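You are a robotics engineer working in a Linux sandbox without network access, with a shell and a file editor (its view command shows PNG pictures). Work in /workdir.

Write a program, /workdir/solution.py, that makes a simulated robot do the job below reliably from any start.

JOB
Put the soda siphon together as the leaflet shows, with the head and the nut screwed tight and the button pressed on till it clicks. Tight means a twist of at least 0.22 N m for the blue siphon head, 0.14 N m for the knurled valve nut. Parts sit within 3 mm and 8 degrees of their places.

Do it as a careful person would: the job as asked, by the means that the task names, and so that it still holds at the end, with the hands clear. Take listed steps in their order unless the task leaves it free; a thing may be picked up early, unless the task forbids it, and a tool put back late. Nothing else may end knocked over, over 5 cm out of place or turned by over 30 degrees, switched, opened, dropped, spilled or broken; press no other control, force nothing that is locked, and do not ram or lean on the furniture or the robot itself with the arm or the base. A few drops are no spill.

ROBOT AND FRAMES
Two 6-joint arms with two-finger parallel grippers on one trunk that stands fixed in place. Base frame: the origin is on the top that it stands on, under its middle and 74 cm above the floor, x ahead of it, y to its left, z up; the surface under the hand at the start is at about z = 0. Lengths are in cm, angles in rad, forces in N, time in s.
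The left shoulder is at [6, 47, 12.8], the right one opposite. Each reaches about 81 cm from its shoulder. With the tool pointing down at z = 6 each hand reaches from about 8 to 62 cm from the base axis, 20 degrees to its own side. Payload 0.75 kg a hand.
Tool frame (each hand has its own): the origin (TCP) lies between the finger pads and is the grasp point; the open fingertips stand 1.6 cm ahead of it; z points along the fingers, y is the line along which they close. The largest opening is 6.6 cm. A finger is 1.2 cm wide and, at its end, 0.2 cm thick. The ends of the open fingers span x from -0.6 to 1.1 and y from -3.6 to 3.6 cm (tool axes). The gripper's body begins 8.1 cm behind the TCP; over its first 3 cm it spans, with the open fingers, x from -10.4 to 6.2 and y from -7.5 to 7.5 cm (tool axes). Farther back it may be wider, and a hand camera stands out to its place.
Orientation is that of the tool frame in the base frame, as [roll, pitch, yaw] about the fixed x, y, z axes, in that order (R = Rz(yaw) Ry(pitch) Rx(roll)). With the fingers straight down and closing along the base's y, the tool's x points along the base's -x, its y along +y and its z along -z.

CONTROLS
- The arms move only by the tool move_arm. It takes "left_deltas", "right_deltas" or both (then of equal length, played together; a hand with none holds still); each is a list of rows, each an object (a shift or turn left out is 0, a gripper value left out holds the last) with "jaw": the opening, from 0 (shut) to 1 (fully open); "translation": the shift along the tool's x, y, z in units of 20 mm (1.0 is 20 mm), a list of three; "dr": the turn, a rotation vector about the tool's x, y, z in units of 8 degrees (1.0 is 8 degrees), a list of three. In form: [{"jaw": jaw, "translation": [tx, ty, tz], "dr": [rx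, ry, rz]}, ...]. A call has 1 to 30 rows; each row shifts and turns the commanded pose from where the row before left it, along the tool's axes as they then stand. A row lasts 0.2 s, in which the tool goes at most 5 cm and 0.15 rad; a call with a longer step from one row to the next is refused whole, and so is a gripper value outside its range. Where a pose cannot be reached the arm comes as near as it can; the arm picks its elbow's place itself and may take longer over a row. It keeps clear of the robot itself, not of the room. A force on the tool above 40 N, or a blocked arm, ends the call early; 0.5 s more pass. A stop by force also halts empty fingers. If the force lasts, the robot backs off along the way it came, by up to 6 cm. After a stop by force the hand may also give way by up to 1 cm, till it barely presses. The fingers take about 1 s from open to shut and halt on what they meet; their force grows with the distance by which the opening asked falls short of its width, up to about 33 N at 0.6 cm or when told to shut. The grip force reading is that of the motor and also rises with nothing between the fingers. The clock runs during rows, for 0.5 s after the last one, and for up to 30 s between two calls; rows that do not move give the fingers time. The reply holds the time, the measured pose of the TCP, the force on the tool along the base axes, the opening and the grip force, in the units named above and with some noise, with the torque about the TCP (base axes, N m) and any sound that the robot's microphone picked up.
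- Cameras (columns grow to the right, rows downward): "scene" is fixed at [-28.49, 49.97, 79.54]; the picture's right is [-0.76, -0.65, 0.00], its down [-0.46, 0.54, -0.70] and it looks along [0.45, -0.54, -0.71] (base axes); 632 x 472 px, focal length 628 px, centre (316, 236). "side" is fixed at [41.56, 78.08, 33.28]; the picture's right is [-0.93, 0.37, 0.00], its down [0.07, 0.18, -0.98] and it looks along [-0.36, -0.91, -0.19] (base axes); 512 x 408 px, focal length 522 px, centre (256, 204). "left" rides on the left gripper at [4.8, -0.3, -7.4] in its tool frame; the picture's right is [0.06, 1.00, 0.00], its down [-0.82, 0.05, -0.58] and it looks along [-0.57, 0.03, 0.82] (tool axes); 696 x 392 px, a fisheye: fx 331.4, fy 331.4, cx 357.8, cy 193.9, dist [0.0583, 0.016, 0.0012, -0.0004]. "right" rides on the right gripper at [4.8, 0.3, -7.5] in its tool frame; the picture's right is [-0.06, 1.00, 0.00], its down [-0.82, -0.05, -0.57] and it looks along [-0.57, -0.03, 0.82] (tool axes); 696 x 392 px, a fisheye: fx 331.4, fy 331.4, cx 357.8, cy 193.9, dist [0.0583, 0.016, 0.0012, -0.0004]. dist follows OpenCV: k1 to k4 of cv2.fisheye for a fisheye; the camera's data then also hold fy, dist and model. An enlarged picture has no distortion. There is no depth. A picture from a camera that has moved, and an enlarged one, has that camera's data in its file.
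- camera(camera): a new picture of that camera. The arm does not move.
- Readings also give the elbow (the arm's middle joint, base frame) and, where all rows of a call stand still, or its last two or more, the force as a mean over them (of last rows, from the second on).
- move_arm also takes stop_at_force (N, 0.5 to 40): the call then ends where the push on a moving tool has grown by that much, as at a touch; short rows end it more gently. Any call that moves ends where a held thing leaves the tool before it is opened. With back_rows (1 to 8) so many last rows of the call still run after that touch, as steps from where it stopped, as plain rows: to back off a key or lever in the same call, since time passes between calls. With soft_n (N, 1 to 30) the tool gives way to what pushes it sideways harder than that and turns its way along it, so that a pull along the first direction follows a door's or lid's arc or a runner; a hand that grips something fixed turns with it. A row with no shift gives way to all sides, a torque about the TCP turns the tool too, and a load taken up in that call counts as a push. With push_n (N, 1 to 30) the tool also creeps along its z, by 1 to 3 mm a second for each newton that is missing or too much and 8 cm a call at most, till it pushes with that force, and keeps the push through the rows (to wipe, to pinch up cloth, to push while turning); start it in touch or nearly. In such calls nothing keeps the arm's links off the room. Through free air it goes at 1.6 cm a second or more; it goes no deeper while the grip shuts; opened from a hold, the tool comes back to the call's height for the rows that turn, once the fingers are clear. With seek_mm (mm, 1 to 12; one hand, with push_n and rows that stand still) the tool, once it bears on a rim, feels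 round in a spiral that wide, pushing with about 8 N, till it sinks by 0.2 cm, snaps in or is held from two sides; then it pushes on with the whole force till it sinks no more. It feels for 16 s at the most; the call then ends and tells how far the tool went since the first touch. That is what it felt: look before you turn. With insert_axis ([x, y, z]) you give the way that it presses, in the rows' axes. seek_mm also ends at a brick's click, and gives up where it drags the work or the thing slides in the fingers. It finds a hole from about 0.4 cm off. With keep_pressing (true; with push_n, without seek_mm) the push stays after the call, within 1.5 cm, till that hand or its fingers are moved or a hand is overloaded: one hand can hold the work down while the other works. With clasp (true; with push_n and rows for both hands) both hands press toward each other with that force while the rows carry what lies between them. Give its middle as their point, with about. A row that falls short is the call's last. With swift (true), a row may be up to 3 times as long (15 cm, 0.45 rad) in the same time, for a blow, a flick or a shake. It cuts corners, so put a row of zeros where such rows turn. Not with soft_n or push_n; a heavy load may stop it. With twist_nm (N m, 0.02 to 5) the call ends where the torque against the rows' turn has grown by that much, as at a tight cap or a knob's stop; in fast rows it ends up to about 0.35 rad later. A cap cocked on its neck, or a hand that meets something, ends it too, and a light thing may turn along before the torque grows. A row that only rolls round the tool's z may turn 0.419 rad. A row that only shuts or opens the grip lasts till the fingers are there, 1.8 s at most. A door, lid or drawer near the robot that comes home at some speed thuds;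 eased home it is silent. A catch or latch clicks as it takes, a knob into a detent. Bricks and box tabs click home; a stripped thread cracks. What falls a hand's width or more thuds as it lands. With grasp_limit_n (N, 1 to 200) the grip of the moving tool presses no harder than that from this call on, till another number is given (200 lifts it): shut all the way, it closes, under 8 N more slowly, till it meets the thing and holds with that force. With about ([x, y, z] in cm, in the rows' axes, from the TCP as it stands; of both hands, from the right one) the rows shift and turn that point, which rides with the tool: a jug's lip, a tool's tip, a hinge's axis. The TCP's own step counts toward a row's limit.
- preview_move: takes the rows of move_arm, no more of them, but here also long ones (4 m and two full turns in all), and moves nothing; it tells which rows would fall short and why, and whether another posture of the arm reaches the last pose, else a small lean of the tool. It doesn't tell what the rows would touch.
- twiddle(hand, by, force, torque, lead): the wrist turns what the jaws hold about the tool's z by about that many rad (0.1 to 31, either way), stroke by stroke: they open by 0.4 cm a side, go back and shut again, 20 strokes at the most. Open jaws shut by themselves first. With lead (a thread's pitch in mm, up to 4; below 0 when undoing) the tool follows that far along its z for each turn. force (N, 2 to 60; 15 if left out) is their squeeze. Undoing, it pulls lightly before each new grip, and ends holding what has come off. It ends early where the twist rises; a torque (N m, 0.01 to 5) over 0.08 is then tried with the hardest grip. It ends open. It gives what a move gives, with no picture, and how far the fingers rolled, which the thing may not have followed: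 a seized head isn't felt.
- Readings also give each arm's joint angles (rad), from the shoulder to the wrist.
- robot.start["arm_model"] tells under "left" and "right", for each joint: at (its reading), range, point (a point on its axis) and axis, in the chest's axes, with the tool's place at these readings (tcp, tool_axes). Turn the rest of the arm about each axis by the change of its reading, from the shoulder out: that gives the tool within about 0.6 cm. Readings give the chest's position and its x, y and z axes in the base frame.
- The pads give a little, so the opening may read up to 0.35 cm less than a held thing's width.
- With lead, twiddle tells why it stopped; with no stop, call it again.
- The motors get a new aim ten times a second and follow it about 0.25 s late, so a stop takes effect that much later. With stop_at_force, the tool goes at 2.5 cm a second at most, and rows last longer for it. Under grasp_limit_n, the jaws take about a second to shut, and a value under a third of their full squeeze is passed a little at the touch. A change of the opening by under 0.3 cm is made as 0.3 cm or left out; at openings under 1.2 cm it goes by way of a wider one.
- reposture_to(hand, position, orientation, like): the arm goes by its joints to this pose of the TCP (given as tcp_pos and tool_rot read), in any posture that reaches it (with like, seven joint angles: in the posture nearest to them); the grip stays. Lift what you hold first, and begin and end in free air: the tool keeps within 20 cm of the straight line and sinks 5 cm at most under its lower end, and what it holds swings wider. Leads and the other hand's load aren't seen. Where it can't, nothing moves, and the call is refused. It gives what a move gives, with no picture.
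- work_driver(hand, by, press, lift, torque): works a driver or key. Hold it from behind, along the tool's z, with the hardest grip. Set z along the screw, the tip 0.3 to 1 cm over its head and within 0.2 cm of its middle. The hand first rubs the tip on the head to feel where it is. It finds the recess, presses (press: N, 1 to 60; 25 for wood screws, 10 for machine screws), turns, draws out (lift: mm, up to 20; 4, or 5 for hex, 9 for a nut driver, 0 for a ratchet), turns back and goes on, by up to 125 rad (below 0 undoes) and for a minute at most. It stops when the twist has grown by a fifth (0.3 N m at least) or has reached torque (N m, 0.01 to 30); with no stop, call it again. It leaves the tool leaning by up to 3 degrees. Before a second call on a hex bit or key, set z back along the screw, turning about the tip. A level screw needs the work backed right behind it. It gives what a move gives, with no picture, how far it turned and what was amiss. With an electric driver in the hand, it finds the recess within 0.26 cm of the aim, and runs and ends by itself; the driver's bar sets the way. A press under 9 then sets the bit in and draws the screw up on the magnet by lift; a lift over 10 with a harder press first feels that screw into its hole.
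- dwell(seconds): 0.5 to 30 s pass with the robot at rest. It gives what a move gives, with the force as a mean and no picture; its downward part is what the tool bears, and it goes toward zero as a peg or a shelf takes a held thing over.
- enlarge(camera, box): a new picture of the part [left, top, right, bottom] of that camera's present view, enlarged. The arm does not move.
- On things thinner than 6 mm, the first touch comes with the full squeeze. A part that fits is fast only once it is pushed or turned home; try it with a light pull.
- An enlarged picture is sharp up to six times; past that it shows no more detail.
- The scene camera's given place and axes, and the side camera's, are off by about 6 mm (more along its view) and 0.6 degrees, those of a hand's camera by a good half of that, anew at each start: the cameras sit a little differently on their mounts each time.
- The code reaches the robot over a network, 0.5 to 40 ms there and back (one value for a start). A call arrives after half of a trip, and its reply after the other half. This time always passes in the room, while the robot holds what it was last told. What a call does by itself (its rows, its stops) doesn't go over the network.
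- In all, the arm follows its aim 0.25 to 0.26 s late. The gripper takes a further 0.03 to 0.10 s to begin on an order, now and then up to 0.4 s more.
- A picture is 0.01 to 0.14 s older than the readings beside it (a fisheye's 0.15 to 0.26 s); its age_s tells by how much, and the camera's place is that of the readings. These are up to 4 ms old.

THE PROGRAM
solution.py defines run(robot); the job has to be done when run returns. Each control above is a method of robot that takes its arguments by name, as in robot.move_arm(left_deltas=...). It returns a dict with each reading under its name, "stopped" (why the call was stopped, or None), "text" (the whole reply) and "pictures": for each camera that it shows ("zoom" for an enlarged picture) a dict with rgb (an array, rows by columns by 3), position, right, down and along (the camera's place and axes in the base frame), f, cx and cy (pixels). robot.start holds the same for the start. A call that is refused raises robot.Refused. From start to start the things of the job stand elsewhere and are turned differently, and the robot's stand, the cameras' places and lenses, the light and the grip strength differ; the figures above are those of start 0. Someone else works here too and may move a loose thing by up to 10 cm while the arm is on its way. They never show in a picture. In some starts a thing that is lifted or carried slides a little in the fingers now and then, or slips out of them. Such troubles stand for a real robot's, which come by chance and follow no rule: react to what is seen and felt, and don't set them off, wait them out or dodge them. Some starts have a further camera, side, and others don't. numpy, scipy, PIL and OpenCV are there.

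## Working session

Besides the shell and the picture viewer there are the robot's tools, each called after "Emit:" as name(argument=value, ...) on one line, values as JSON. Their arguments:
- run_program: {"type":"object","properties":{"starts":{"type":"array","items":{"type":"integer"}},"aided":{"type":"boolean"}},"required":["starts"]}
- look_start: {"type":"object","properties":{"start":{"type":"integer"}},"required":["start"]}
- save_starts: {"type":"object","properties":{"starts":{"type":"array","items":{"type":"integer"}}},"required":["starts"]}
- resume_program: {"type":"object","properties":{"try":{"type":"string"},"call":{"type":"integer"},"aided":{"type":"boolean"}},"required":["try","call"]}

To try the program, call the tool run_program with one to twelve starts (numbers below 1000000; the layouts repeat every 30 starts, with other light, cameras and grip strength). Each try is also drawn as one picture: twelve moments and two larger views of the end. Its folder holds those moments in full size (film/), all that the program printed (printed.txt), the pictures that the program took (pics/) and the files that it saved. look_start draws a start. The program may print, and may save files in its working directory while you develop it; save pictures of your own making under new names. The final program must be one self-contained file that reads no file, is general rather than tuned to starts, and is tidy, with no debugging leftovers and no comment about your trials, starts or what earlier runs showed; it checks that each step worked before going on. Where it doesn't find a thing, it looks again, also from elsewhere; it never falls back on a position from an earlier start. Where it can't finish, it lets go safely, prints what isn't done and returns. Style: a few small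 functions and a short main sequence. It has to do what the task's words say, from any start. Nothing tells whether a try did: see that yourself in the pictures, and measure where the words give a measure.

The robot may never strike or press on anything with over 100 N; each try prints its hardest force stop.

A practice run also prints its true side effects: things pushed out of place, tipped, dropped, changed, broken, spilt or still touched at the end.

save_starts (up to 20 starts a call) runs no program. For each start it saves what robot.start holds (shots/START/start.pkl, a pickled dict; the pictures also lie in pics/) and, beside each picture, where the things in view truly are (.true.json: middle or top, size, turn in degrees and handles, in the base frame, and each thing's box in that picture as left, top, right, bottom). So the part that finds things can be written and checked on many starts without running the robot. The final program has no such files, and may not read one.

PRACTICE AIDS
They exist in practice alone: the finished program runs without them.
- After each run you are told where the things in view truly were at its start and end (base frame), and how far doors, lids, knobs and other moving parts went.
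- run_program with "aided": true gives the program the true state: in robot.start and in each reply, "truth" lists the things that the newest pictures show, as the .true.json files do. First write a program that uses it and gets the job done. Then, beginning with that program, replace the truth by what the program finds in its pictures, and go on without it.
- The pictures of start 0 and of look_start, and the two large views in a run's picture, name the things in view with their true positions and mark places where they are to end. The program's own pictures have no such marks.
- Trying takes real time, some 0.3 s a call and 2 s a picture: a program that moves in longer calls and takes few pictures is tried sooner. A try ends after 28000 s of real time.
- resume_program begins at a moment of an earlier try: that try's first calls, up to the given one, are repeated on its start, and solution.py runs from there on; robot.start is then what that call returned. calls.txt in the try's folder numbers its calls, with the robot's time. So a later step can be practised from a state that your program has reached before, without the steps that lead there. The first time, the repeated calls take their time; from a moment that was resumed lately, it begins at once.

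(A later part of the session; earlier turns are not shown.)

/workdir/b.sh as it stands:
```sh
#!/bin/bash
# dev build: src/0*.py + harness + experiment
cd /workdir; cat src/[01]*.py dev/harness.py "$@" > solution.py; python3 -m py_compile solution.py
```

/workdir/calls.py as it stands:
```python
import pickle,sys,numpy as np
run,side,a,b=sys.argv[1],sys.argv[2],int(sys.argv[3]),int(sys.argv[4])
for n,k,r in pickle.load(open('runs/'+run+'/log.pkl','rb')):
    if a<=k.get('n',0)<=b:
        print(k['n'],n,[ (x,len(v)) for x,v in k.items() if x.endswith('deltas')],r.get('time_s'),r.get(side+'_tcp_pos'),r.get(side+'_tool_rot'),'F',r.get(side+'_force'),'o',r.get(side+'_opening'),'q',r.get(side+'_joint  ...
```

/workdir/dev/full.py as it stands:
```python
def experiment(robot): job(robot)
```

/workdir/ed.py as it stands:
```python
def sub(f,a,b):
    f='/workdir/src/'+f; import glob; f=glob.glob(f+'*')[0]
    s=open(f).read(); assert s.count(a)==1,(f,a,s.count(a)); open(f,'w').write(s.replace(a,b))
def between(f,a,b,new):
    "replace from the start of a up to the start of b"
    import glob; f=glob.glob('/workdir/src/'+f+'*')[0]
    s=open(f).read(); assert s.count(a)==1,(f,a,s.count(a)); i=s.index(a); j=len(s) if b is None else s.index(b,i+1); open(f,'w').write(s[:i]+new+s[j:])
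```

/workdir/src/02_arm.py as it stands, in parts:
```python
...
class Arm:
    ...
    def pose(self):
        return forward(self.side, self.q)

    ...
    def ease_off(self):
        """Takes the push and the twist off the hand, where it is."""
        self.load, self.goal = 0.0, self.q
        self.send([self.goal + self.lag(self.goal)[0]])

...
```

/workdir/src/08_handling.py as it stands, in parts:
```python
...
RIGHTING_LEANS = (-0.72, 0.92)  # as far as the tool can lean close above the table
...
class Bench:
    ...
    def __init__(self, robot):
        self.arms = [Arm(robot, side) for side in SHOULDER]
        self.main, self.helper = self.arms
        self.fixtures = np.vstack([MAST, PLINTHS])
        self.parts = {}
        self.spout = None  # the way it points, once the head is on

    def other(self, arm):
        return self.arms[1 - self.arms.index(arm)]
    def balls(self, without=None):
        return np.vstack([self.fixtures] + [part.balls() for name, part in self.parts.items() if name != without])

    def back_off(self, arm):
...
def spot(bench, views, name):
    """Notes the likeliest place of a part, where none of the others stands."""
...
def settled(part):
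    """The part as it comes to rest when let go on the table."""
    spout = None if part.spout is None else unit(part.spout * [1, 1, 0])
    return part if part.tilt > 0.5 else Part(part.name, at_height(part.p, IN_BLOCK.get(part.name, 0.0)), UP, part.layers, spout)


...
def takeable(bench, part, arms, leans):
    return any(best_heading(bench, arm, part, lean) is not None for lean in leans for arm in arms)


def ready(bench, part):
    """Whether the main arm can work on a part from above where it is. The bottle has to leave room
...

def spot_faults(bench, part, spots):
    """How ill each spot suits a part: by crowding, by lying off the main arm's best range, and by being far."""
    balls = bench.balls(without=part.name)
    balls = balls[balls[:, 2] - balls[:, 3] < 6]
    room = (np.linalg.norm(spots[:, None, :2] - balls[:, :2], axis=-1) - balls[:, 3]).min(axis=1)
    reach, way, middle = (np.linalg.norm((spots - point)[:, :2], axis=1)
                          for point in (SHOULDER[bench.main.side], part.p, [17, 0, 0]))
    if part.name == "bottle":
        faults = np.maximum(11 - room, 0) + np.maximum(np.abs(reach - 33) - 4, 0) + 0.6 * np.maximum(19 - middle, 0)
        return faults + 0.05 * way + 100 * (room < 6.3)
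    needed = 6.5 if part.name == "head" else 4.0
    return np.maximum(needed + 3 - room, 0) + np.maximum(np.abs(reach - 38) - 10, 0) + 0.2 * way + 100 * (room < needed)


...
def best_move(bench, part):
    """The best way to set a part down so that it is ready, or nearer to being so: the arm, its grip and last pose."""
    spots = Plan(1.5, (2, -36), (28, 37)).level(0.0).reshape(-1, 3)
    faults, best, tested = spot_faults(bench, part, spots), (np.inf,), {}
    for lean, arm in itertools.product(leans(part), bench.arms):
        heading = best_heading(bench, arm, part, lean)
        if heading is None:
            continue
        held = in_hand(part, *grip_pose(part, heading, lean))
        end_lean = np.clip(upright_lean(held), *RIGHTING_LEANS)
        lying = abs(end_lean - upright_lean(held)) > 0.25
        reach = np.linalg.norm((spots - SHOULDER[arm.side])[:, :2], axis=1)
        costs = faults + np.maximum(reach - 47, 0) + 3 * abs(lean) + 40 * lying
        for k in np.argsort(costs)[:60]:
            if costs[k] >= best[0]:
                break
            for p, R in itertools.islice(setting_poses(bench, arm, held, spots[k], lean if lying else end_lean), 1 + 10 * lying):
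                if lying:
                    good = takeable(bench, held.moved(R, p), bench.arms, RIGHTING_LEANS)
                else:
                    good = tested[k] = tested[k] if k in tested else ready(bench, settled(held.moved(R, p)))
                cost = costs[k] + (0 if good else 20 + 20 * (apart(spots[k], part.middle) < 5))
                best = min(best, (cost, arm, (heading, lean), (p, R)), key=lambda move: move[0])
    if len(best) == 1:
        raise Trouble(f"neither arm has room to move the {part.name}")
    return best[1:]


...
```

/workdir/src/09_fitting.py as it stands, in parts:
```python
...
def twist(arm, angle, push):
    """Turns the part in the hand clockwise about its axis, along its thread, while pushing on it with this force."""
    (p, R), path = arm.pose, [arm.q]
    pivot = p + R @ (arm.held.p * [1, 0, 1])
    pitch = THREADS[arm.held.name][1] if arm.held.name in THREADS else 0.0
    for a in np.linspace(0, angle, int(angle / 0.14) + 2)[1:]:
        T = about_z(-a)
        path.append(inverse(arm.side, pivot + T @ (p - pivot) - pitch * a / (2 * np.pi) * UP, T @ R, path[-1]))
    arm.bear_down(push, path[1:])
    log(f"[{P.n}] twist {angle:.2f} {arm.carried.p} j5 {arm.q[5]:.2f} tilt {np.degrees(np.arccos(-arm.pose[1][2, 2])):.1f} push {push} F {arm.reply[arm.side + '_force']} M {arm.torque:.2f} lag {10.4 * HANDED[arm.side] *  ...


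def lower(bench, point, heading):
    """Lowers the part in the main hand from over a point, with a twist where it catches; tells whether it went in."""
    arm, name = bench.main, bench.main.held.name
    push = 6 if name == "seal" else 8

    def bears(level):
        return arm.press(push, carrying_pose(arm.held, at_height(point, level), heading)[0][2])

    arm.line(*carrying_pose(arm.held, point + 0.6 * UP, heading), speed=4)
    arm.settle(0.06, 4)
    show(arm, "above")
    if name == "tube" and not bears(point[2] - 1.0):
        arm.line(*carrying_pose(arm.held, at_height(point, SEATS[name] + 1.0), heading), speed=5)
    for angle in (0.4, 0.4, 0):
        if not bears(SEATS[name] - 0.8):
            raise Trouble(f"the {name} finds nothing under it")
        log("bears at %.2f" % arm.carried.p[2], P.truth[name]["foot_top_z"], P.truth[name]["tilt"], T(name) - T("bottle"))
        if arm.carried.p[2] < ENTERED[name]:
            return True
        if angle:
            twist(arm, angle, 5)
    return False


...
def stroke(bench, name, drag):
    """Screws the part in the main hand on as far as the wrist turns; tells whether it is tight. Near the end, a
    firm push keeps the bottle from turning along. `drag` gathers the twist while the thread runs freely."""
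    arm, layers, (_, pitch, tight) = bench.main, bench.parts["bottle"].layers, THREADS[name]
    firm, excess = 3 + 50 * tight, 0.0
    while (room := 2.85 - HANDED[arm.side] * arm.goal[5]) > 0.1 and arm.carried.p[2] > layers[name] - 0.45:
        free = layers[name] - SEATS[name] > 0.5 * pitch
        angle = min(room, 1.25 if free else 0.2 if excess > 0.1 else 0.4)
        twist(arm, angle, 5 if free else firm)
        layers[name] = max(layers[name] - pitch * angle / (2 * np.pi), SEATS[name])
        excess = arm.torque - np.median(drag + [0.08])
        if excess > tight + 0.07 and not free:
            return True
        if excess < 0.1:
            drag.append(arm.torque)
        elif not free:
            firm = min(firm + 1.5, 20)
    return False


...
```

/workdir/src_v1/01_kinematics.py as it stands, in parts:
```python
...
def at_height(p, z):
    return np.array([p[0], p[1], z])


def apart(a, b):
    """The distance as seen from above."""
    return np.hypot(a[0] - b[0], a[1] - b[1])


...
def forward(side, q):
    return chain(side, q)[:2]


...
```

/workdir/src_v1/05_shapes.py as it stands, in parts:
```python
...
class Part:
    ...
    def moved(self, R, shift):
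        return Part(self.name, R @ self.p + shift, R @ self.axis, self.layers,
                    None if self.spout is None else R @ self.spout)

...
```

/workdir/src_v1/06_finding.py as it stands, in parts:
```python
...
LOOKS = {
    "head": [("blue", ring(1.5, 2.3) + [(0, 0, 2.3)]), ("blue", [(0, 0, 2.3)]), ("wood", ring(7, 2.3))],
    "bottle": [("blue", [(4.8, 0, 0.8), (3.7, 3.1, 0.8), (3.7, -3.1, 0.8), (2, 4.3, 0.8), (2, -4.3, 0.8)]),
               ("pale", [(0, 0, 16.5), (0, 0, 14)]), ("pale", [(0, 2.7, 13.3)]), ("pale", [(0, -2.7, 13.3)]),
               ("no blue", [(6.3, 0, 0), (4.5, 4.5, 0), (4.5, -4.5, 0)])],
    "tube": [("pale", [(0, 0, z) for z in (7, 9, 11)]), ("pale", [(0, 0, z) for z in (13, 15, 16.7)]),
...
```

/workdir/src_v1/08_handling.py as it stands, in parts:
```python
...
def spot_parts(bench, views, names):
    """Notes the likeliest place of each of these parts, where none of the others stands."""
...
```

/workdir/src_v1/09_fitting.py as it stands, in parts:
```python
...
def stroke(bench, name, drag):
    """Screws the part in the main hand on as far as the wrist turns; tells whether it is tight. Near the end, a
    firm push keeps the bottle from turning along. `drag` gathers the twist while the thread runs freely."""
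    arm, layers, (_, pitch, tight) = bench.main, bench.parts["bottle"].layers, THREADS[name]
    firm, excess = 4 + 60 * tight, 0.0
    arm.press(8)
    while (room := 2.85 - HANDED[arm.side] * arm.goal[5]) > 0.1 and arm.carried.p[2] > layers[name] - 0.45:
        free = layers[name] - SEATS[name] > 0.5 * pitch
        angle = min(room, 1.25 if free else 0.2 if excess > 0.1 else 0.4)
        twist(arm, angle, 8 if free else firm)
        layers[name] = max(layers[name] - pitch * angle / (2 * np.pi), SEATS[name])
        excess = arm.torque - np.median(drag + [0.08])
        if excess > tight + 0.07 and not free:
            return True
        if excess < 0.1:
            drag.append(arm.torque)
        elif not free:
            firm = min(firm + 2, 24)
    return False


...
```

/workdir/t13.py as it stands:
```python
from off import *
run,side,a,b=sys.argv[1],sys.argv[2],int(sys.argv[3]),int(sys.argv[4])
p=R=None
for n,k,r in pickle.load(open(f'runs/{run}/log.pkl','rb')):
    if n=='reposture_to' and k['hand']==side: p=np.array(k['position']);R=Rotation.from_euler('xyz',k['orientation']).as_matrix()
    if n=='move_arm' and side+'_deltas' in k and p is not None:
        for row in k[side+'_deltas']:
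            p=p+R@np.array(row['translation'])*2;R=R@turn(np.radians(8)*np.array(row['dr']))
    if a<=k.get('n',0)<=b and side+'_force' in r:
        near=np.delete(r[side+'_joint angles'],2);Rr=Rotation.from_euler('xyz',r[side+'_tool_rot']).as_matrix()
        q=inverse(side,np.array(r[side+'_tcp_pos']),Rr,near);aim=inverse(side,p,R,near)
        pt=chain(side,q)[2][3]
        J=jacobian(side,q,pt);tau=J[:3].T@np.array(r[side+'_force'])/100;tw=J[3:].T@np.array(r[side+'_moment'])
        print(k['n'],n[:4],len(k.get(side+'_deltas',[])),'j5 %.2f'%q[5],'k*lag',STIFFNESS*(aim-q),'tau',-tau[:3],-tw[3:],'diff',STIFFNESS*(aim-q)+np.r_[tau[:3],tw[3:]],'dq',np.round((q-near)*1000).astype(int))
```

```bash
cd /workdir; grep -v "colour" runs/024_start60/out.txt | sed -n '/CHECKPOINT nut_held/,$p' | grep -v "press" | grep -v "at grip\|gripped\|lifted\|^pick" | cut -c1-150
```

```text
CHECKPOINT nut_held call 954 t 1535.4
held nut 840 [-0.33  0.1   2.19] [-0.   -0.01 -1.  ] was [-0.05  0.    1.99] [-0. -0. -1.] 0.63 terr [-0.06 -0.3   0.04] tilt 0
stack 841 [13.89 13.23  0.03] [-0.18  0.17  0.03] 0.61 terr [-0.01 -0.27 -0.02] tilt 0 [('pin', np.float64(20.09), 20.2, 0)] -139.0
[845] above p [13.94 12.89 27.57] e [ 0.03  0.01 -0.01] er [-0.04 -0.05  0.09] lag [ -2 -33 -15   3  -2  -4] F [-0.3, -1.7, -7.7] M [0.14, -0.09, 0.05
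bears at 22.54 [22.5, 24.3] 3 [-0.1 -0.1 14.6]
[855] twist 0.40 [13.87 13.24 22.46] j5 2.31 tilt 0.3 push 5 F [0.7, -3.7, 5.0] M 0.07 lag 0.08 o 3.0
bears at 21.89 [21.9, 23.6] 0 [ 0.   0.  13.9]
[860] twist 1.25 [14.11 13.15 21.84] j5 1.06 tilt 0.6 push 5 F [2.2, -10.0, 13.1] M 0.06 lag 0.14 o 3.0
[861] twist 1.25 [14.12 13.08 21.82] j5 -0.19 tilt 0.5 push 5 F [-0.1, -5.0, 8.1] M 0.06 lag 0.06 o 3.0
[862] twist 1.25 [13.95 13.27 21.78] j5 -1.43 tilt 0.4 push 5 F [-1.9, 4.1, 3.8] M 0.05 lag 0.13 o 3.02
[863] twist 1.25 [13.81 13.54 21.74] j5 -2.66 tilt 0.4 push 5 F [1.1, 0.5, 4.9] M 0.03 lag 0.10 o 3.02
[864] twist 0.18 [13.81 13.57 21.74] j5 -2.83 tilt 0.4 push 5 F [0.0, -1.9, 5.1] M 0.08 lag 0.10 o 3.0
CHECKPOINT nut_on call 984 t 1577.3
stack 871 [13.8  13.67  0.06] [-0.01  0.1   0.06] 0.67 terr [-0.   -0.33  0.01] tilt 0 [('nut', np.float64(21.75), 21.7, 0)] -149.0
[876] twist 1.25 [13.91 13.64 21.73] j5 1.50 tilt 0.3 push 5 F [1.7, -8.0, 11.4] M 0.06 lag 0.07 o 3.05
[877] twist 1.25 [13.88 13.63 21.71] j5 0.26 tilt 0.4 push 5 F [0.7, -9.2, 10.5] M 0.10 lag 0.07 o 3.05
[878] twist 1.25 [13.87 13.8  21.66] j5 -0.99 tilt 0.5 push 5 F [-0.6, -1.3, 5.3] M 0.05 lag 0.05 o 3.05
[879] twist 1.25 [13.97 14.01 21.61] j5 -2.22 tilt 0.7 push 5 F [1.9, -4.8, 10.4] M 0.10 lag 0.11 o 3.02
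[880] twist 0.62 [14.01 14.06 21.58] j5 -2.83 tilt 0.8 push 5 F [2.4, -11.5, 16.1] M 0.08 lag 0.07 o 3.02
stack 887 [13.9  14.06  0.05] [-0.12  0.    0.05] 0.62 terr [-0.1  -0.34  0.  ] tilt 0 [('nut', np.float64(21.61), 21.6, 0)] -163.0
[891] twist 1.25 [14.07 14.09 21.56] j5 1.50 tilt 0.3 push 5 F [2.8, -11.0, 12.3] M 0.06 lag 0.09 o 3.08
[892] twist 1.25 [13.97 14.19 21.54] j5 0.26 tilt 0.3 push 5 F [-0.6, -3.6, 8.2] M 0.07 lag 0.06 o 3.08
[893] twist 1.25 [13.91 14.37 21.49] j5 -0.98 tilt 0.5 push 5 F [-1.7, 5.6, 0.5] M 0.07 lag 0.10 o 3.08
[894] twist 1.25 [13.91 14.42 21.43] j5 -2.22 tilt 0.6 push 5 F [2.1, -9.4, 11.7] M 0.08 lag 0.10 o 3.08
[895] twist 0.63 [13.93 14.44 21.42] j5 -2.84 tilt 0.6 push 5 F [2.4, -12.0, 15.2] M 0.07 lag 0.02 o 3.08
stack 902 [13.79 14.5   0.04] [-0.14  0.06  0.04] 0.62 terr [-0.11 -0.3  -0.01] tilt 0 [('nut', np.float64(21.48), 21.5, 0)] -171.0
[908] twist 1.25 [13.89 14.49 21.44] j5 1.51 tilt 0.3 push 5 F [3.9, -15.8, 15.4] M 0.06 lag 0.08 o 3.08
[909] twist 0.40 [13.88 14.54 21.31] j5 1.12 tilt 0.2 push 10.0 F [3.2, -15.4, 20.2] M 0.05 lag 0.09 o 3.02
[910] twist 0.40 [13.85 14.54 21.29] j5 0.73 tilt 0.5 push 10.0 F [3.8, -11.3, 17.4] M 0.07 lag 0.14 o 3.02
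[911] twist 0.40 [13.84 14.57 21.28] j5 0.34 tilt 0.9 push 10.0 F [0.2, -4.6, 12.2] M 0.08 lag 0.09 o 3.02
[912] twist 0.40 [13.82 14.59 21.29] j5 -0.05 tilt 1.0 push 10.0 F [1.1, -8.8, 13.4] M 0.11 lag 0.12 o 3.0
[913] twist 0.40 [13.63 14.7  21.19] j5 -0.44 tilt 0.9 push 10.0 F [-0.7, -6.5, 14.2] M 0.24 lag 0.24 o 3.0
[914] twist 0.20 [13.61 14.77 21.12] j5 -0.61 tilt 0.8 push 11.5 F [2.7, -12.0, 17.6] M 0.32 lag 0.30 o 3.02
stack 920 [13.54 14.83  0.05] [-0.06  0.05  0.05] 0.67 terr [ 0.04 -0.27  0.  ] tilt 0 [('nut', 21.4, 21.4, 0)] -179.0
[928] shove 6 p [13.59 14.67 24.72] F [2.5, -11.4, 17.1]
tamp nut miss 0.02 [21.4, 23.1] 0 [ 0.   0.  13.5]
CHECKPOINT button0 call 1048 t 1694.8
find button 936 [ 20.   -25.5    0.82] [ 20.04 -25.8    0.04] [0. 0. 1.] 0.87 terr [ 0.74 -0.3   0.06] tilt 0
move button right (np.float64(0.9856989736541943), 0) [12.5  -0.    1.95] [ 1.43 47.45  1.95  1.    0.  ]
[954] put p [12.48  0.18  1.86] e [-0.02  0.18  0.32] er [ 0.32 -0.05  0.01] lag [ 3 -3  8  3 -9  3] F [1.7, 9.3, 12.2] M [-0.47, -0.19, 0.18] o 2.46 
find button 961 [12.45  0.22  0.82] [12.72  0.22 -0.02] [0. 0. 1.] 0.86 terr [ 0.12 -0.18  0.01] tilt 0
CHECKPOINT button_held call 1092 t 1770.4
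held button 978 [-0.08  0.04  2.27] [ 0.02 -0.   -1.  ] was [ 0.03 -0.    2.12] [ 0.  0. -1.] 0.91 terr [ 0.14 -0.31 -0.17] tilt 0
stack 979 [13.57 14.79  0.05] [ 0.02 -0.04  0.05] 0.6 terr [ 0.07 -0.41  0.  ] tilt 0 [('nut', 21.4, 21.4, 0)] -179.0
[984] above p [13.56 14.76 27.81] e [ 0.05 -0.03  0.15] er [-0.18  0.06 -0.05] lag [  5   0 -12  -4   3   0] F [-2.5, 13.9, -10.8] M [-0.33, -0.02, 0.
bears at 23.89 [24.0, 25.6] 0 [ 0.  -0.1 16. ]
CHECKPOINT button_on call 1110 t 1794.3
stack 996 [13.53 14.77 -0.01] [-0.01  0.05 -0.01] 0.59 terr [ 0.03 -0.43 -0.06] tilt 0 [('button', np.float64(23.89), 24.0, 0)] -179.0
[1006] HEARD snap
[1006] shove 14 p [13.65 14.57 27.12] F [2.8, -8.5, 22.4]
[1007] shove 14 p [13.65 14.6  27.13] F [2.4, -12.9, 26.5]
tamp button miss 0.01 [23.9, 25.5] 1 [-0.1  0.  15.9]
wall 1788 s cpu 123 s
```

```bash
cd /workdir; python3 t13.py 024_start60 left 889 895 | cut -c1-220; python3 calls.py 024_start60 left 889 895 | cut -c1-200
```

```text
889 move 2 j5 2.79 k*lag [ 0.   -9.81  1.84 -0.05 -0.33 -0.06] tau [-0.22 -2.47  2.14] [-0.09 -0.35 -0.01] diff [ 0.23 -7.34 -0.3   0.04  0.02 -0.05] dq [-1 -1  0  0  1  1]
890 move 4 j5 2.78 k*lag [ 0.05 -8.68  0.97 -0.01 -0.21  0.05] tau [ 0.24 -2.62  0.6 ] [-0.19 -0.14  0.01] diff [-0.19 -6.05  0.37  0.18 -0.07  0.04] dq [ 0 -1 -1 -1  1 -1]
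891 move 10 j5 1.53 k*lag [ 0.03 -1.25  0.7   0.01  0.17 -0.09] tau [0.08 0.63 3.66] [ 0.1  -0.19 -0.06] diff [-0.05 -1.88 -2.96 -0.08  0.37 -0.04] dq [ 0 -2  2 -1 -1  1]
892 move 9 j5 0.29 k*lag [-0.11 -1.09  0.73  0.    0.03 -0.06] tau [-0.46  1.71  2.45] [ 0.22  0.04 -0.07] diff [ 0.35 -2.79 -1.72 -0.22 -0.01  0.01] dq [ 1 -2  1  0  0  1]
893 move 9 j5 -0.95 k*lag [-0.04 -1.57  0.93  0.   -0.15 -0.1 ] tau [-0.14  1.95  0.16] [ 0.    0.57 -0.07] diff [ 0.1  -3.53  0.77  0.   -0.73 -0.03] dq [ 1 -2  2  0  0  1]
894 move 9 j5 -2.18 k*lag [ 0.06 -2.53  1.92 -0.01 -0.11 -0.1 ] tau [0.01 0.96 3.5 ] [-0.1   0.06 -0.08] diff [ 0.06 -3.49 -1.58  0.09 -0.17 -0.02] dq [0 0 1 1 2 2]
895 move 5 j5 -2.81 k*lag [ 0.13 -2.8   2.48 -0.03 -0.15 -0.02] tau [-0.09  1.32  4.55] [-0.07 -0.07 -0.07] diff [ 0.22 -4.12 -2.07  0.04 -0.08  0.05] dq [-1 -2  1  0  1 -1]
889 move_arm [('left_deltas', 2)] 1627.1 [13.61, 14.09, 23.48] [-3.131, -0.007, -1.703] F [2.9, -15.8, 7.3] o 6.59 q [1.349, -0.079, 0.0, 1.641, -0.007, 1.569, 2.786]  
890 move_arm [('left_deltas', 4)] 1629.0 [13.71, 14.17, 23.51] [-3.126, -0.009, -1.712] F [3.1, -10.4, 2.1] o 3.08 q [1.347, -0.084, 0.0, 1.646, -0.01, 1.566, 2.777]  
891 move_arm [('left_deltas', 10)] 1631.5 [13.83, 14.15, 23.46] [-3.124, 0.012, -2.952] F [2.8, -11.0, 12.3] o 3.08 q [1.344, -0.084, 0.0, 1.646, -0.01, 1.562, 1.532]  
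892 move_arm [('left_deltas', 9)] 1633.9 [13.69, 14.15, 23.44] [3.14, 0.018, 2.084] F [-0.6, -3.6, 8.2] o 3.08 q [1.344, -0.084, 0.0, 1.648, -0.007, 1.562, 0.286]  
893 move_arm [('left_deltas', 9)] 1636.2 [13.53, 14.33, 23.38] [3.133, -0.002, 0.843] F [-1.7, 5.6, 0.5] o 3.08 q [1.347, -0.084, 0.0, 1.649, -0.007, 1.571, -0.951]  
894 move_arm [('left_deltas', 9)] 1638.5 [13.5, 14.48, 23.32] [-3.136, -0.014, -0.396] F [2.1, -9.4, 11.7] o 3.08 q [1.353, -0.089, 0.0, 1.656, -0.016, 1.569, -2.187]  
895 move_arm [('left_deltas', 5)] 1640.1 [13.55, 14.54, 23.31] [-3.128, -0.009, -1.016] F [2.4, -12.0, 15.2] o 3.08 q [1.353, -0.089, 0.0, 1.658, -0.016, 1.569, -2.805]  
```

```bash
cd /workdir; python3 - <<'E'
from ed import *
sub('09','''    (p, R), path = arm.pose, [arm.q]
    pivot =''','''    (p, R), path = forward(arm.side, arm.goal), [arm.goal]
    p = at_height(p, arm.pose[0][2])
    pivot =''')
sub('09','''    firm, excess = 3 + 50 * tight, 0.0
''','''    firm, excess = 3 + 50 * tight, 0.0
    arm.ease_off()
''')
sub('09','''5 if free else firm)''','''8 if free else firm)''')
sub('09','''twist(arm, angle, 5)''','''twist(arm, angle, 7)''')
sub('08','''        self.spout = None  # the way it points, once the head is on
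''','''        self.spout = None  # the way it points, once the head is on
        self.slack = 0.0  # by how much the things are taken to be larger
''')
sub('08','''        return np.vstack([self.fixtures] + [part.balls() for name, part in self.parts.items() if name != without])
''','''        balls = [part.balls() for name, part in self.parts.items() if name != without]
        return np.vstack([self.fixtures, *balls]) + [0, 0, 0, self.slack]
''')
sub('08','''def spot_faults(''','''def unreadiness(bench, part):
    """0 for a part that is ready, or can be stood up, with room to spare; 0.4 if just so; otherwise 1."""
    trial = copy.copy(bench)
    for trial.slack, grade in ((0.8, 0.0), (0.0, 0.4)):
        if ready(trial, part) or part.tilt > 0.5 and takeable(trial, part, bench.arms, RIGHTING_LEANS):
            return grade
    return 1.0


def spot_faults(''')
between('08','''                if lying:
                    good = takeable''','''                best = min(best''','''                if lying or k not in tested:
                    tested[k] = unreadiness(bench, settled(held.moved(R, p)))
                cost = costs[k] + tested[k] * (20 + 20 * (apart(spots[k], part.middle) < 5))
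''')
E
sed -n '/^def best_move/,/^def bring/p' src/08_handling.py; cat t7.py
```

```text
def best_move(bench, part):
    """The best way to set a part down so that it is ready, or nearer to being so: the arm, its grip and last pose."""
    spots = Plan(1.5, (2, -36), (28, 37)).level(0.0).reshape(-1, 3)
    faults, best, tested = spot_faults(bench, part, spots), (np.inf,), {}
    for lean, arm in itertools.product(leans(part), bench.arms):
        heading = best_heading(bench, arm, part, lean)
        if heading is None:
            continue
        held = in_hand(part, *grip_pose(part, heading, lean))
        end_lean = np.clip(upright_lean(held), *RIGHTING_LEANS)
        lying = abs(end_lean - upright_lean(held)) > 0.25
        reach = np.linalg.norm((spots - SHOULDER[arm.side])[:, :2], axis=1)
        costs = faults + np.maximum(reach - 47, 0) + 3 * abs(lean) + 40 * lying
        for k in np.argsort(costs)[:60]:
            if costs[k] >= best[0]:
                break
            for p, R in itertools.islice(setting_poses(bench, arm, held, spots[k], lean if lying else end_lean), 1 + 10 * lying):
                if lying or k not in tested:
                    tested[k] = unreadiness(bench, settled(held.moved(R, p)))
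                cost = costs[k] + tested[k] * (20 + 20 * (apart(spots[k], part.middle) < 5))
                best = min(best, (cost, arm, (heading, lean), (p, R)), key=lambda move: move[0])
    if len(best) == 1:
        raise Trouble(f"neither arm has room to move the {part.name}")
    return best[1:]


def bring(bench, name):
# offline planning test
from off import *
def log(*a): print(*a)
for run in sorted(glob.glob('runs/012_*')):
  arms,views,truth=loadcal(run)
  for k in (0,1): learn_colours(arms[k],views[8*k:8*k+8])
  b=Bench.__new__(Bench); b.arms=arms; b.parts={}; spot_parts(b,views,LOOKS)
  tube,pin=b.parts['tube'].p,b.parts['pin'].p
  b.fixtures=np.vstack([MAST, PLINTHS, leaflet_balls(views), balls_along(at_height(tube, 2), at_height(pin, 2), 3.4)])
  b.main,b.helper=sorted(b.arms, key=lambda arm: apart(SHOULDER[arm.side], tube)); b.main.wall=np.inf
  ax=about_z(np.radians(truth['head']['yaw']-92))@about_y(1.83)@UP
  b.parts['head']=Part('head',at_height(b.parts['head'].p-2.8*ax,3.1),ax,spout=unit(np.cross(UP,ax)))
  t0=time.time();s=run[-2:]
  def do(name,arm,grip,pose):
      part=b.parts[name]; gp=grip_pose(part,*grip); held=in_hand(part,*gp)
      arm.goal=PARK; route(arm,gp[0]-standoff(part)*gp[1][:,2],gp[1],b.balls(),14)
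      del b.parts[name]; arm.goal=inverse(arm.side,gp[0]+3*UP,gp[1]); arm.held=held
      path=route(arm,pose[0]+3*UP,pose[1],b.balls(),10); arm.held=None
      zmax=max(held.moved(*forward(arm.side,q)[::-1]).lowest for q in path or [arm.goal])
      part=held.moved(pose[1],pose[0]); b.parts[name]=part if part.tilt>.5 else Part(name,at_height(part.p,0),UP,None,part.spout)
      return f" {name[:4]}:{'M' if arm is b.main else 'H'}{grip[1]:.1f}>({part.p[0]:.0f},{part.p[1]:.0f}){'L' if part.tilt>.5 else ''}z{zmax:.0f}"
  try:
    for name in SEATS:
      for _ in range(4):
        part=b.parts[name]
        if not viewpoints(b,focus(part)[0]): s+=' NOVIEW'
        if ready(b,part): break
        s+=do(name,*best_move(b,part))
      else: s+=' FAIL'
      if name=='bottle': s+=' r%.0f'%apart(part.p,SHOULDER[b.main.side]); continue
      b.parts['bottle'].layers[name]=SEATS[name]; del b.parts[name]
  except Trouble as e: s+=' '+str(e)
  print(s,'| %.0fs'%(time.time()-t0),flush=True)
```

```bash
cd /workdir; python3 - <<'E'
from ed import *
sub('08','''                if lying or k not in tested:
                    tested[k] = unreadiness(bench, settled(held.moved(R, p)))
                cost = costs[k] + tested[k] * (20''','''                if lying or (k, lying) not in tested:
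                    tested[k, lying] = unreadiness(bench, settled(held.moved(R, p)))
                cost = costs[k] + tested[k, lying] * (20''')
sub('08','np.argsort(costs)[:60]','np.argsort(costs)[:150]')
s=open('t7.py').read()
s=s.replace("b.parts={}; spot_parts(b,views,LOOKS)","b.parts={}; b.slack=0; [spot(b,views,n) for n in LOOKS]")
open('t7.py','w').write(s)
E
timeout 560 python3 t7.py; ./b.sh dev/common.py dev/full.py
```

```text
32 bott:M0.0>(20,-20)z3 r31 seal:M0.6>(10,-9)z15 head:M-0.7>(18,-2)z5 nut:H0.0>(14,0)z3 butt:H0.0>(14,0)z3 | 3s
33 bott:M0.3>(5,16)z6 r31 head:H0.0>(13,-1)Lz6 head:M-0.7>(16,2)z3 nut:H0.0>(14,0)z3 butt:H0.3>(14,0)z3 | 1s
35 bott:H0.3>(28,8)z3 bott:M0.3>(28,-27)z3 r29 head:H-0.7>(20,-1)z3 butt:H0.0>(14,0)z3 | 2s
37 bott:M0.0>(6,16)z3 r31 seal:M0.3>(28,16)z6 head:H0.0>(13,-2)Lz3 head:M-0.7>(16,2)z5 nut:H0.0>(12,0)z6 butt:H0.0>(14,0)z3 | 23s
43 r39 seal:M0.3>(17,-10)z6 head:H0.0>(12,-0)Lz3 head:H-0.7>(16,0)z5 nut:H0.0>(12,0)z6 butt:H0.0>(14,0)z3 | 1s
46 bott:M0.0>(2,18)z6 r29 seal:M0.6>(11,8)z6 head:M0.9>(16,2)z3 nut:H0.3>(12,0)z3 butt:H0.3>(12,0)z6 | 2s
48 bott:M0.0>(22,-22)z3 r29 head:H-0.7>(16,0)z3 butt:H0.3>(12,-0)z3 | 1s
52 bott:H0.3>(12,-10)z9 r37 head:H0.0>(14,4)Lz6 head:M-0.7>(26,-5)z6 nut:H0.3>(23,3)z6 butt:H0.0>(23,3)z3 | 3s
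53 bott:M0.6>(6,16)z6 r31 head:H0.9>(13,4)z9 | 1s
55 bott:M0.0>(2,18)z9 r29 head:M0.0>(24,5)Lz3 head:M-0.7>(25,5)z3 nut:M-0.6>(11,9)z3 | 10s
57 bott:H0.6>(6,14)z6 r34 seal:M-0.6>(16,4)z21 head:M-0.7>(18,2)z3 nut:H0.0>(14,0)z3 butt:H0.0>(14,0)z3 | 4s
59 bott:M0.3>(2,18)z9 r29 head:H-0.7>(16,-0)z5 nut:H0.0>(12,0)z6 butt:H0.0>(14,0)z3 | 2s
```

Emit:
run_program(starts=[64,65,66,67,68,69], aided=true)

```text
start 64: the program ran to its end; ended at 913 s after 575 calls; force stops 0; side effects: none; picture: runs/025_start64/film.png
truly, at the start (base frame, cm): steel siphon bottle middle [25.4, 13.7, 8.8], turned -96.0 degrees; dip tube middle [16.0, 22.2, 9.2], turned -90.0 degrees; red neck seal middle [3.7, 9.8, 0.5], turned -59.0 degrees; brass valve pin middle [16.0, 15.8, 6.4], turned -90.0 degrees; blue siphon head middle [8.2, -27.7, 1.6], turned 131.0 degrees; knurled valve nut middle [-1.8, -32.0, 0.9], turned 92.0 degrees; red thumb button middle [19.3, -15.8, 0.8], turned 110.0 degrees; leaflet middle [43.5, 5.8, 13.3], turned -88.0 degrees
truly, at the end (base frame, cm): steel siphon bottle middle [24.7, 25.8, 8.8], turned -134.0 degrees; dip tube middle [24.7, 25.8, 10.3], turned -101.0 degrees; red neck seal middle [24.7, 25.9, 18.3], turned 113.0 degrees; brass valve pin middle [24.7, 25.8, 22.5], turned -37.0 degrees; blue siphon head middle [26.2, 26.8, 19.3], turned 32.0 degrees; knurled valve nut middle [24.7, 25.8, 22.3], turned -33.0 degrees; red thumb button middle [24.7, 25.8, 24.7], turned 138.0 degrees; leaflet middle [43.5, 5.8, 13.3], turned -88.0 degrees
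The siphon is put together.

start 65: the program ran to its end; ended at 980 s after 629 calls; force stops 0; side effects: none; picture: runs/025_start65/film.png
truly, at the start (base frame, cm): steel siphon bottle middle [19.3, 28.7, 8.8], turned 120.0 degrees; dip tube middle [9.0, -22.2, 9.2], turned 90.0 degrees; red neck seal middle [21.8, -14.8, 0.5], turned 107.0 degrees; brass valve pin middle [9.0, -15.8, 6.4], turned 90.0 degrees; blue siphon head middle [15.7, -2.3, 1.6], turned 130.0 degrees; knurled valve nut middle [11.7, 6.1, 0.9], turned 12.0 degrees; red thumb button middle [32.6, 25.7, 0.8], turned 175.0 degrees
truly, at the end (base frame, cm): steel siphon bottle middle [26.8, -27.5, 8.8], turned 179.0 degrees; dip tube middle [26.9, -27.5, 10.3], turned 23.0 degrees; red neck seal middle [26.8, -27.5, 18.3], turned 34.0 degrees; brass valve pin middle [26.8, -27.5, 22.5], turned 57.0 degrees; blue siphon head middle [28.5, -28.2, 19.3], turned -23.0 degrees; knurled valve nut middle [26.8, -27.5, 22.3], turned 139.0 degrees; red thumb button middle [26.8, -27.5, 24.7], turned 144.0 degrees
neither arm has room to move the nut
the button is no longer where it was
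The siphon is put together.

start 66: the program ran to its end; ended at 419 s after 266 calls; force stops 0; side effects: none; picture: runs/025_start66/film.png
truly, at the start (base frame, cm): steel siphon bottle middle [27.7, 14.1, 8.8], turned 117.0 degrees; dip tube middle [21.0, 32.2, 9.2], turned -90.0 degrees; red neck seal middle [15.1, 4.5, 0.5], turned 116.0 degrees; brass valve pin middle [21.0, 25.8, 6.4], turned -90.0 degrees; blue siphon head middle [5.1, -30.7, 1.6], turned -55.0 degrees; knurled valve nut middle [15.7, -0.8, 0.9], turned 3.0 degrees; red thumb button middle [14.8, -17.8, 0.8], turned -6.0 degrees; leaflet middle [49.9, 1.4, 13.3], turned -92.0 degrees
truly, at the end (base frame, cm): steel siphon bottle middle [8.2, 18.3, 8.8], turned 88.0 degrees; dip tube middle [8.1, 18.3, 10.3], turned -108.0 degrees; red neck seal middle [8.1, 18.4, 18.4], turned 136.0 degrees; brass valve pin middle [21.0, 25.8, 6.4], turned -90.0 degrees; blue siphon head middle [5.6, -31.1, 1.6], turned -57.0 degrees; knurled valve nut middle [15.7, -0.8, 0.9], turned 3.0 degrees; red thumb button middle [14.8, -17.8, 0.8], turned -6.0 degrees
the fingers missed the head
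the right arm was stopped: stopped in row 1 (right hand): the held thing left the tool; the commanded pose is now the measured one
the fingers missed the head
the fingers missed the head
the fingers missed the head
the fingers missed the head
Not done: head, pin, nut, button

start 67: the program ran to its end; ended at 448 s after 296 calls; force stops 0; side effects: none; picture: runs/025_start67/film.png
truly, at the start (base frame, cm): steel siphon bottle middle [15.4, 7.6, 8.8], turned -5.0 degrees; dip tube middle [21.0, 32.2, 9.2], turned -90.0 degrees; red neck seal middle [37.7, 24.3, 0.5], turned 114.0 degrees; brass valve pin middle [21.0, 25.8, 6.4], turned -90.0 degrees; blue siphon head middle [25.9, -15.0, 1.6], turned 93.0 degrees; knurled valve nut middle [3.0, -12.9, 0.9], turned 53.0 degrees; red thumb button middle [21.1, -30.7, 0.8], turned -64.0 degrees; leaflet middle [45.1, -1.9, 13.3], turned -86.0 degrees
truly, at the end (base frame, cm): steel siphon bottle middle [6.1, 16.9, 8.8], turned -21.0 degrees; dip tube middle [6.1, 16.8, 10.3], turned -101.0 degrees; red neck seal middle [26.8, 17.0, 0.5], turned 148.0 degrees; brass valve pin middle [21.0, 25.8, 6.4], turned -90.0 degrees; blue siphon head middle [25.9, -15.0, 1.6], turned 93.0 degrees; knurled valve nut middle [3.0, -12.9, 0.9], turned 53.0 degrees; red thumb button middle [21.1, -30.7, 0.8], turned -64.0 degrees; leaflet middle [45.1, -1.9, 13.3], turned -86.0 degrees
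the left arm was stopped: stopped in row 2 (left hand): the held thing left the tool; the commanded pose is now the measured one
the left arm was stopped: stopped in row 4 (left hand): the held thing left the tool; the commanded pose is now the measured one
the seal is not home
the seal is not home
the seal is not home
the seal is not home
Not done: seal, head, pin, nut, button

start 68: the program ran to its end; ended at 964 s after 629 calls; force stops 0; side effects: none; picture: runs/025_start68/film.png
truly, at the start (base frame, cm): steel siphon bottle middle [28.2, 10.4, 8.8], turned 70.0 degrees; dip tube middle [21.0, 32.2, 9.2], turned -90.0 degrees; red neck seal middle [35.0, 26.5, 0.5], turned -48.0 degrees; brass valve pin middle [21.0, 25.8, 6.4], turned -90.0 degrees; blue siphon head middle [17.8, -19.2, 1.6], turned -41.0 degrees; knurled valve nut middle [32.5, -1.9, 0.9], turned 45.0 degrees; red thumb button middle [9.7, 3.4, 0.8], turned -66.0 degrees; leaflet middle [47.6, 1.6, 13.3], turned -89.0 degrees
truly, at the end (base frame, cm): steel siphon bottle middle [5.7, 18.5, 8.8], turned -31.0 degrees; dip tube middle [5.7, 18.5, 10.3], turned 160.0 degrees; red neck seal middle [5.7, 18.5, 18.3], turned -125.0 degrees; brass valve pin middle [5.7, 18.4, 22.5], turned -129.0 degrees; blue siphon head middle [7.2, 17.6, 19.3], turned -29.0 degrees; knurled valve nut middle [5.7, 18.5, 22.3], turned 175.0 degrees; red thumb button middle [5.7, 18.4, 24.7], turned -118.0 degrees; leaflet middle [47.6, 1.6, 13.3], turned -89.0 degrees
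the left arm was stopped: stopped in row 2 (left hand): the held thing left the tool; the commanded pose is now the measured one
the left arm was stopped: stopped in row 3 (left hand): the held thing left the tool; the commanded pose is now the measured one
the right arm was stopped: stopped in row 7 (right hand): the held thing left the tool; the commanded pose is now the measured one
the left arm was stopped: stopped in row 6 (left hand): the held thing left the tool; the commanded pose is now the measured one
The siphon is put together.

start 69: the program ran to its end; ended at 1312 s after 674 calls; force stops 0; side effects: none; picture: runs/025_start69/film.png
truly, at the start (base frame, cm): steel siphon bottle middle [8.9, 10.2, 8.8], turned 88.0 degrees; dip tube middle [21.0, 32.2, 9.2], turned -90.0 degrees; red neck seal middle [21.5, 18.6, 0.5], turned -153.0 degrees; brass valve pin middle [21.0, 25.8, 6.4], turned -90.0 degrees; blue siphon head middle [28.0, 9.5, 1.6], turned -85.0 degrees; knurled valve nut middle [18.6, 5.7, 0.9], turned 35.0 degrees; red thumb button middle [15.7, -4.1, 0.8], turned 11.0 degrees; leaflet middle [45.7, 11.1, 13.3], turned -88.0 degrees
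truly, at the end (base frame, cm): steel siphon bottle middle [1.8, 19.5, 8.8], turned 60.0 degrees; dip tube middle [1.8, 19.5, 10.3], turned -107.0 degrees; red neck seal middle [21.5, 18.6, 0.5], turned -153.0 degrees; brass valve pin middle [21.0, 25.8, 6.4], turned -90.0 degrees; blue siphon head middle [28.0, 9.5, 1.6], turned -85.0 degrees; knurled valve nut middle [18.6, 5.7, 0.9], turned 35.0 degrees; red thumb button middle [15.7, -4.1, 0.8], turned 11.0 degrees; leaflet middle [45.7, 11.1, 13.3], turned -88.0 degrees
neither arm has room to move the seal
the bottle can't be brought to the main arm
the bottle can't be brought to the main arm
the bottle can't be brought to the main arm
the bottle can't be brought to the main arm
the bottle can't be brought to the main arm
Not done: seal, head, pin, nut, button
```

```bash
cd /workdir
cat > L.sh <<'E'
#!/bin/bash
# L.sh run from to [width]: log lines between two patterns, without the chatter
sed -n "/$2/,/$3/p" /workdir/runs/$1/out.txt | grep -v "colour\|\] press" | sed 's/np.float64//g; s/ er \[.*\] F / F /; s/ M \[[^]]*\]//' | cut -c1-${4:-170}
E
chmod +x L.sh; ./L.sh 025_start66 "CHECKPOINT head0" "CHECKPOINT head3" 260; echo; ./L.sh 025_start67 "CHECKPOINT seal0" "CHECKPOINT seal3" 260
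```

```text
CHECKPOINT head0 call 172 t 263.2
find head 177 [  5.  -27.5   3.3] [  6.01 -27.36   3.  ] [-0.84 -0.48 -0.25] 0.69 terr [-1.86  1.76  0.58] tilt 105
move head right ((-2.6244674071350214), -0.72) [24.86 -4.65  2.37] [ 1.15 46.36  2.37 -1.02  0.92]
pick head 180 right -2.62 -0.72 [  5.75 -27.49   3.11] [-0.27 -0.13  0.11] 0.75 terr [-2.1   1.61  0.63] tilt 105
pick head 183 right -2.62 -0.72 [  5.7  -27.53   3.21] [-0.31 -0.16  0.21] 0.73 terr [-2.14  1.6   0.68] tilt 105
[187] at grip p [  2.18 -28.66   5.42] e [-1.83 -0.16  1.83] F [-11.1, 6.8, 13.8] o 6.35 0.0
TROUBLE 188 the fingers missed the head {'bottle': ([8.2, 18.3, 8.8], 0), 'tube': ([8.1, 18.3, 10.3], 0), 'seal': ([8.1, 18.4, 18.4], 1), 'pin': ([21.0, 25.8, 6.4], 0), 'head': ([5.1, -30.6, 1.7], 104), 'nut': ([15.7, -0.8, 0.9], 0), 'button': ([14.8, -17.8, 0
[189] STOPPED stopped in row 1 (right hand): the held thing left the tool; the commanded pose is now the measured one
TROUBLE 189 the right arm was stopped: stopped in row 1 (right hand): the held thing left the tool; the commanded pose is now the measured one {'bottle': ([8.2, 18.3, 8.8], 0), 'tube': ([8.1, 18.3, 10.3], 0), 'seal': ([8.1, 18.4, 18.4], 1), 'pin': ([21.0, 25.8
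CHECKPOINT head2 call 192 t 295.5
find head 196 [  3.24 -28.94   2.18] [  6.03 -27.52   3.14] [-0.85 -0.45 -0.27] 0.72 terr [-1.88  1.79  0.54] tilt 106
move head right ((-2.654269203384376), -0.72) [24.82 -4.66  2.42] [ 1.15 46.34  2.42 -1.02  0.92]
pick head 199 right -2.65 -0.72 [  5.8  -27.66   3.21] [-0.23 -0.14  0.07] 0.78 terr [-2.08  1.63  0.57] tilt 106
pick head 202 right -2.65 -0.72 [  5.77 -27.7    3.3 ] [-0.26 -0.18  0.16] 0.72 terr [-2.1   1.61  0.62] tilt 106
[206] at grip p [  1.9  -28.94   5.92] e [-2.15 -0.32  2.26] F [-13.0, 7.8, 12.4] o 6.33 0.0
TROUBLE 207 the fingers missed the head {'bottle': ([8.2, 18.3, 8.8], 0), 'tube': ([8.1, 18.3, 10.3], 0), 'seal': ([8.1, 18.4, 18.4], 1), 'pin': ([21.0, 25.8, 6.4], 0), 'head': ([5.2, -30.6, 1.8], 102), 'nut': ([15.7, -0.8, 0.9], 0), 'button': ([14.8, -17.8, 0
CHECKPOINT head3 call 210 t 327.5

CHECKPOINT seal0 call 121 t 231.1
find seal 125 [37.5  24.    0.45] [38.17 23.96 -0.03] [0. 0. 1.] 0.85 terr [ 0.47 -0.34 -0.08] tilt 0
move seal left ((-1.3265951774470839), 0.3) [27.33 16.74  1.83] [-0.96 37.02  1.83  0.    0.3 ]
pick seal 128 left -1.33 0.3 [38.25 23.94 -0.01] [ 0.08 -0.02  0.01] 0.76 terr [ 0.55 -0.36 -0.06] tilt 0
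pick seal 131 left -1.33 0.3 [38.24 23.96  0.01] [ 0.07 -0.    0.03] 0.7 terr [ 0.54 -0.34 -0.04] tilt 0
[135] at grip p [38.3  24.3   2.06] e [0.13 0.05 0.22] F [5.9, 4.8, 23.1] o 6.6 0.8
[136] gripped p [37.98 24.02  2.07] e [-0.19 -0.22  0.23] F [-3.9, 4.7, 25.0] o 2.72 7.6
[137] lifted p [38.33 24.4   4.82] e [ 0.17  0.16 -0.02] F [-1.4, 0.1, -10.1] o 2.72 4.1
[142] put p [27.43 16.79  1.96] e [0.1  0.04 0.29] F [-0.3, 4.7, 16.3] o 2.72 4.7
find seal 149 [27.5  16.68  0.45] [27.32 16.71 -0.04] [0. 0. 1.] 0.83 terr [ 0.52 -0.19 -0.09] tilt 0
pick seal 152 left -0.96 0 [27.4  16.71 -0.07] [ 0.09  0.   -0.03] 0.91 terr [ 0.6  -0.19 -0.12] tilt 0
pick seal 155 left -0.96 0 [27.39 16.75 -0.03] [0.07 0.04 0.01] 0.88 terr [ 0.59 -0.15 -0.08] tilt 0
[157] at grip p [27.44 16.7   1.75] e [ 0.06 -0.05  0.06] F [3.3, -3.2, 10.3] o 6.6 0.0
[158] gripped p [27.66 16.85  1.75] e [0.27 0.1  0.06] F [4.5, 1.0, 8.0] o 2.65 4.7
[159] lifted p [27.36 16.62  4.7 ] e [-0.03 -0.13  0.01] F [0.2, 0.9, -9.2] o 2.69 5.6
CHECKPOINT seal_held call 159 t 283.0
held seal 162 [-0.05  0.03  1.98] [ 0.02  0.   -1.  ] was [ 0.08 -0.    1.78] [-0.  0. -1.] 0.63 terr [ 0.44 -0.31 -0.4 ] tilt 0
stack 163 [ 6.49 16.75 -0.01] [-0.1   0.18 -0.01] 0.5 terr [ 0.39 -0.15 -0.06] tilt 0 [('tube', (1.44), 1.5, 0)] -21.0
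[164] above p [ 6.44 16.74 21.58] e [-0.03  0.   -0.04] F [1.2, -13.8, 5.7] o 2.69 4.7
[168] STOPPED stopped in row 2 (left hand): the held thing left the tool; the commanded pose is now the measured one
TROUBLE 168 the left arm was stopped: stopped in row 2 (left hand): the held thing left the tool; the commanded pose is now the measured one {'bottle': ([6.1, 16.9, 8.8], 0), 'tube': ([6.1, 16.9, 10.3], 0), 'seal': ([6.1, 17.0, 19.3], 5), 'pin': ([21.0, 25.8, 
[176] put p [27.38 16.78  1.79] e [0.05 0.01 0.16] F [1.5, -1.1, 10.3] o 2.69 27.6
CHECKPOINT seal1 call 179 t 316.5
find seal 183 [27.45 16.76  0.45] [27.34 16.81 -0.04] [0. 0. 1.] 0.82 terr [ 0.54 -0.19 -0.09] tilt 0
pick seal 186 left -0.96 0 [27.38 16.83 -0.07] [ 0.04  0.02 -0.03] 0.9 terr [ 0.58 -0.17 -0.12] tilt 0
pick seal 189 left -0.96 0 [27.4  16.87 -0.06] [ 0.06  0.06 -0.02] 0.86 terr [ 0.6  -0.13 -0.11] tilt 0
[193] at grip p [27.46 16.83  1.76] e [ 0.06 -0.03  0.1 ] F [2.8, -2.0, 12.8] o 6.6 0.0
[194] gripped p [27.49 16.87  1.75] e [0.09 0.01 0.09] F [3.3, -3.2, 13.0] o 2.69 7.2
[195] STOPPED stopped in row 4 (left hand): the held thing left the tool; the commanded pose is now the measured one
TROUBLE 195 the left arm was stopped: stopped in row 4 (left hand): the held thing left the tool; the commanded pose is now the measured one {'bottle': ([6.1, 16.9, 8.8], 0), 'tube': ([6.1, 16.9, 10.3], 0), 'seal': ([26.9, 17.1, 2.3], 0), 'pin': ([21.0, 25.8, 
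[202] put p [27.44 16.77  1.77] e [ 0.01 -0.05  0.32] F [0.2, -3.7, 17.4] o 2.07 26.6
CHECKPOINT seal2 call 205 t 345.7
find seal 209 [27.41 16.81  0.45] [27.4  16.76 -0.04] [0. 0. 1.] 0.86 terr [ 0.5  -0.24 -0.09] tilt 0
pick seal 212 left -0.96 0 [27.41 16.79 -0.07] [ 0.01  0.03 -0.03] 0.9 terr [ 0.51 -0.21 -0.12] tilt 0
pick seal 215 left -0.96 0 [27.43 16.81 -0.06] [ 0.03  0.05 -0.03] 0.86 terr [ 0.53 -0.19 -0.11] tilt 0
[219] at grip p [27.51 16.84  1.77] e [0.08 0.04 0.11] F [0.6, 0.1, 19.4] o 6.56 0.1
[220] gripped p [27.7  16.88  1.74] e [0.27 0.07 0.09] F [1.7, 0.5, 18.4] o 2.79 5.7
[221] lifted p [27.37 16.66  4.65] e [-0.06 -0.14 -0.01] F [-0.6, 1.5, -9.4] o 2.58 0.1
CHECKPOINT seal_held call 221 t 362.1
held seal 224 [ 0.15 -0.09  1.77] [ 0.01  0.   -1.  ] was [ 0.11 -0.    1.81] [-0.  0. -1.] 0.06 terr [-19.31  -2.71  22.16] tilt 0
stack 225 [ 6.49 16.74 -0.05] [ 0.   -0.01 -0.05] 0.58 terr [ 0.39 -0.16 -0.1 ] tilt 0 [('tube', (1.44), 1.5, 0)] -21.0
[230] above p [ 6.7  16.64 21.24] e [ 0.06  0.02 -0.18] F [-0.6, -10.1, 3.0] o 2.58 0.0
bears at 17.72 [0.0, 0.9] 0 [20.7  0.2 -8.3]
CHECKPOINT seal_on call 242 t 388.1
stack 245 [ 6.54 16.73  0.06] [0.03 0.03 0.06] 0.53 terr [ 0.44 -0.17  0.01] tilt 0 [('seal', (17.72), 0.0, 0)] -21.0
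tamp seal miss -0.58 [0.0, 0.9] 0 [20.7  0.1 -8.3]
tamp seal miss -0.58 [0.0, 0.9] 0 [20.7  0.1 -8.3]
tamp seal miss -0.58 [0.0, 0.9] 0 [20.7  0.1 -8.3]
TROUBLE 256 the seal is not home {'bottle': ([6.1, 16.9, 8.8], 0), 'tube': ([6.1, 16.8, 10.3], 0), 'seal': ([26.8, 17.0, 0.5], 0), 'pin': ([21.0, 25.8, 6.4], 0), 'head': ([25.9, -15.0, 1.6], 105), 'nut': ([3.0, -12.9, 0.9], 0), 'button': ([21.1, -30.7, 0.8], 0
CHECKPOINT seal3 call 256 t 402.6
```

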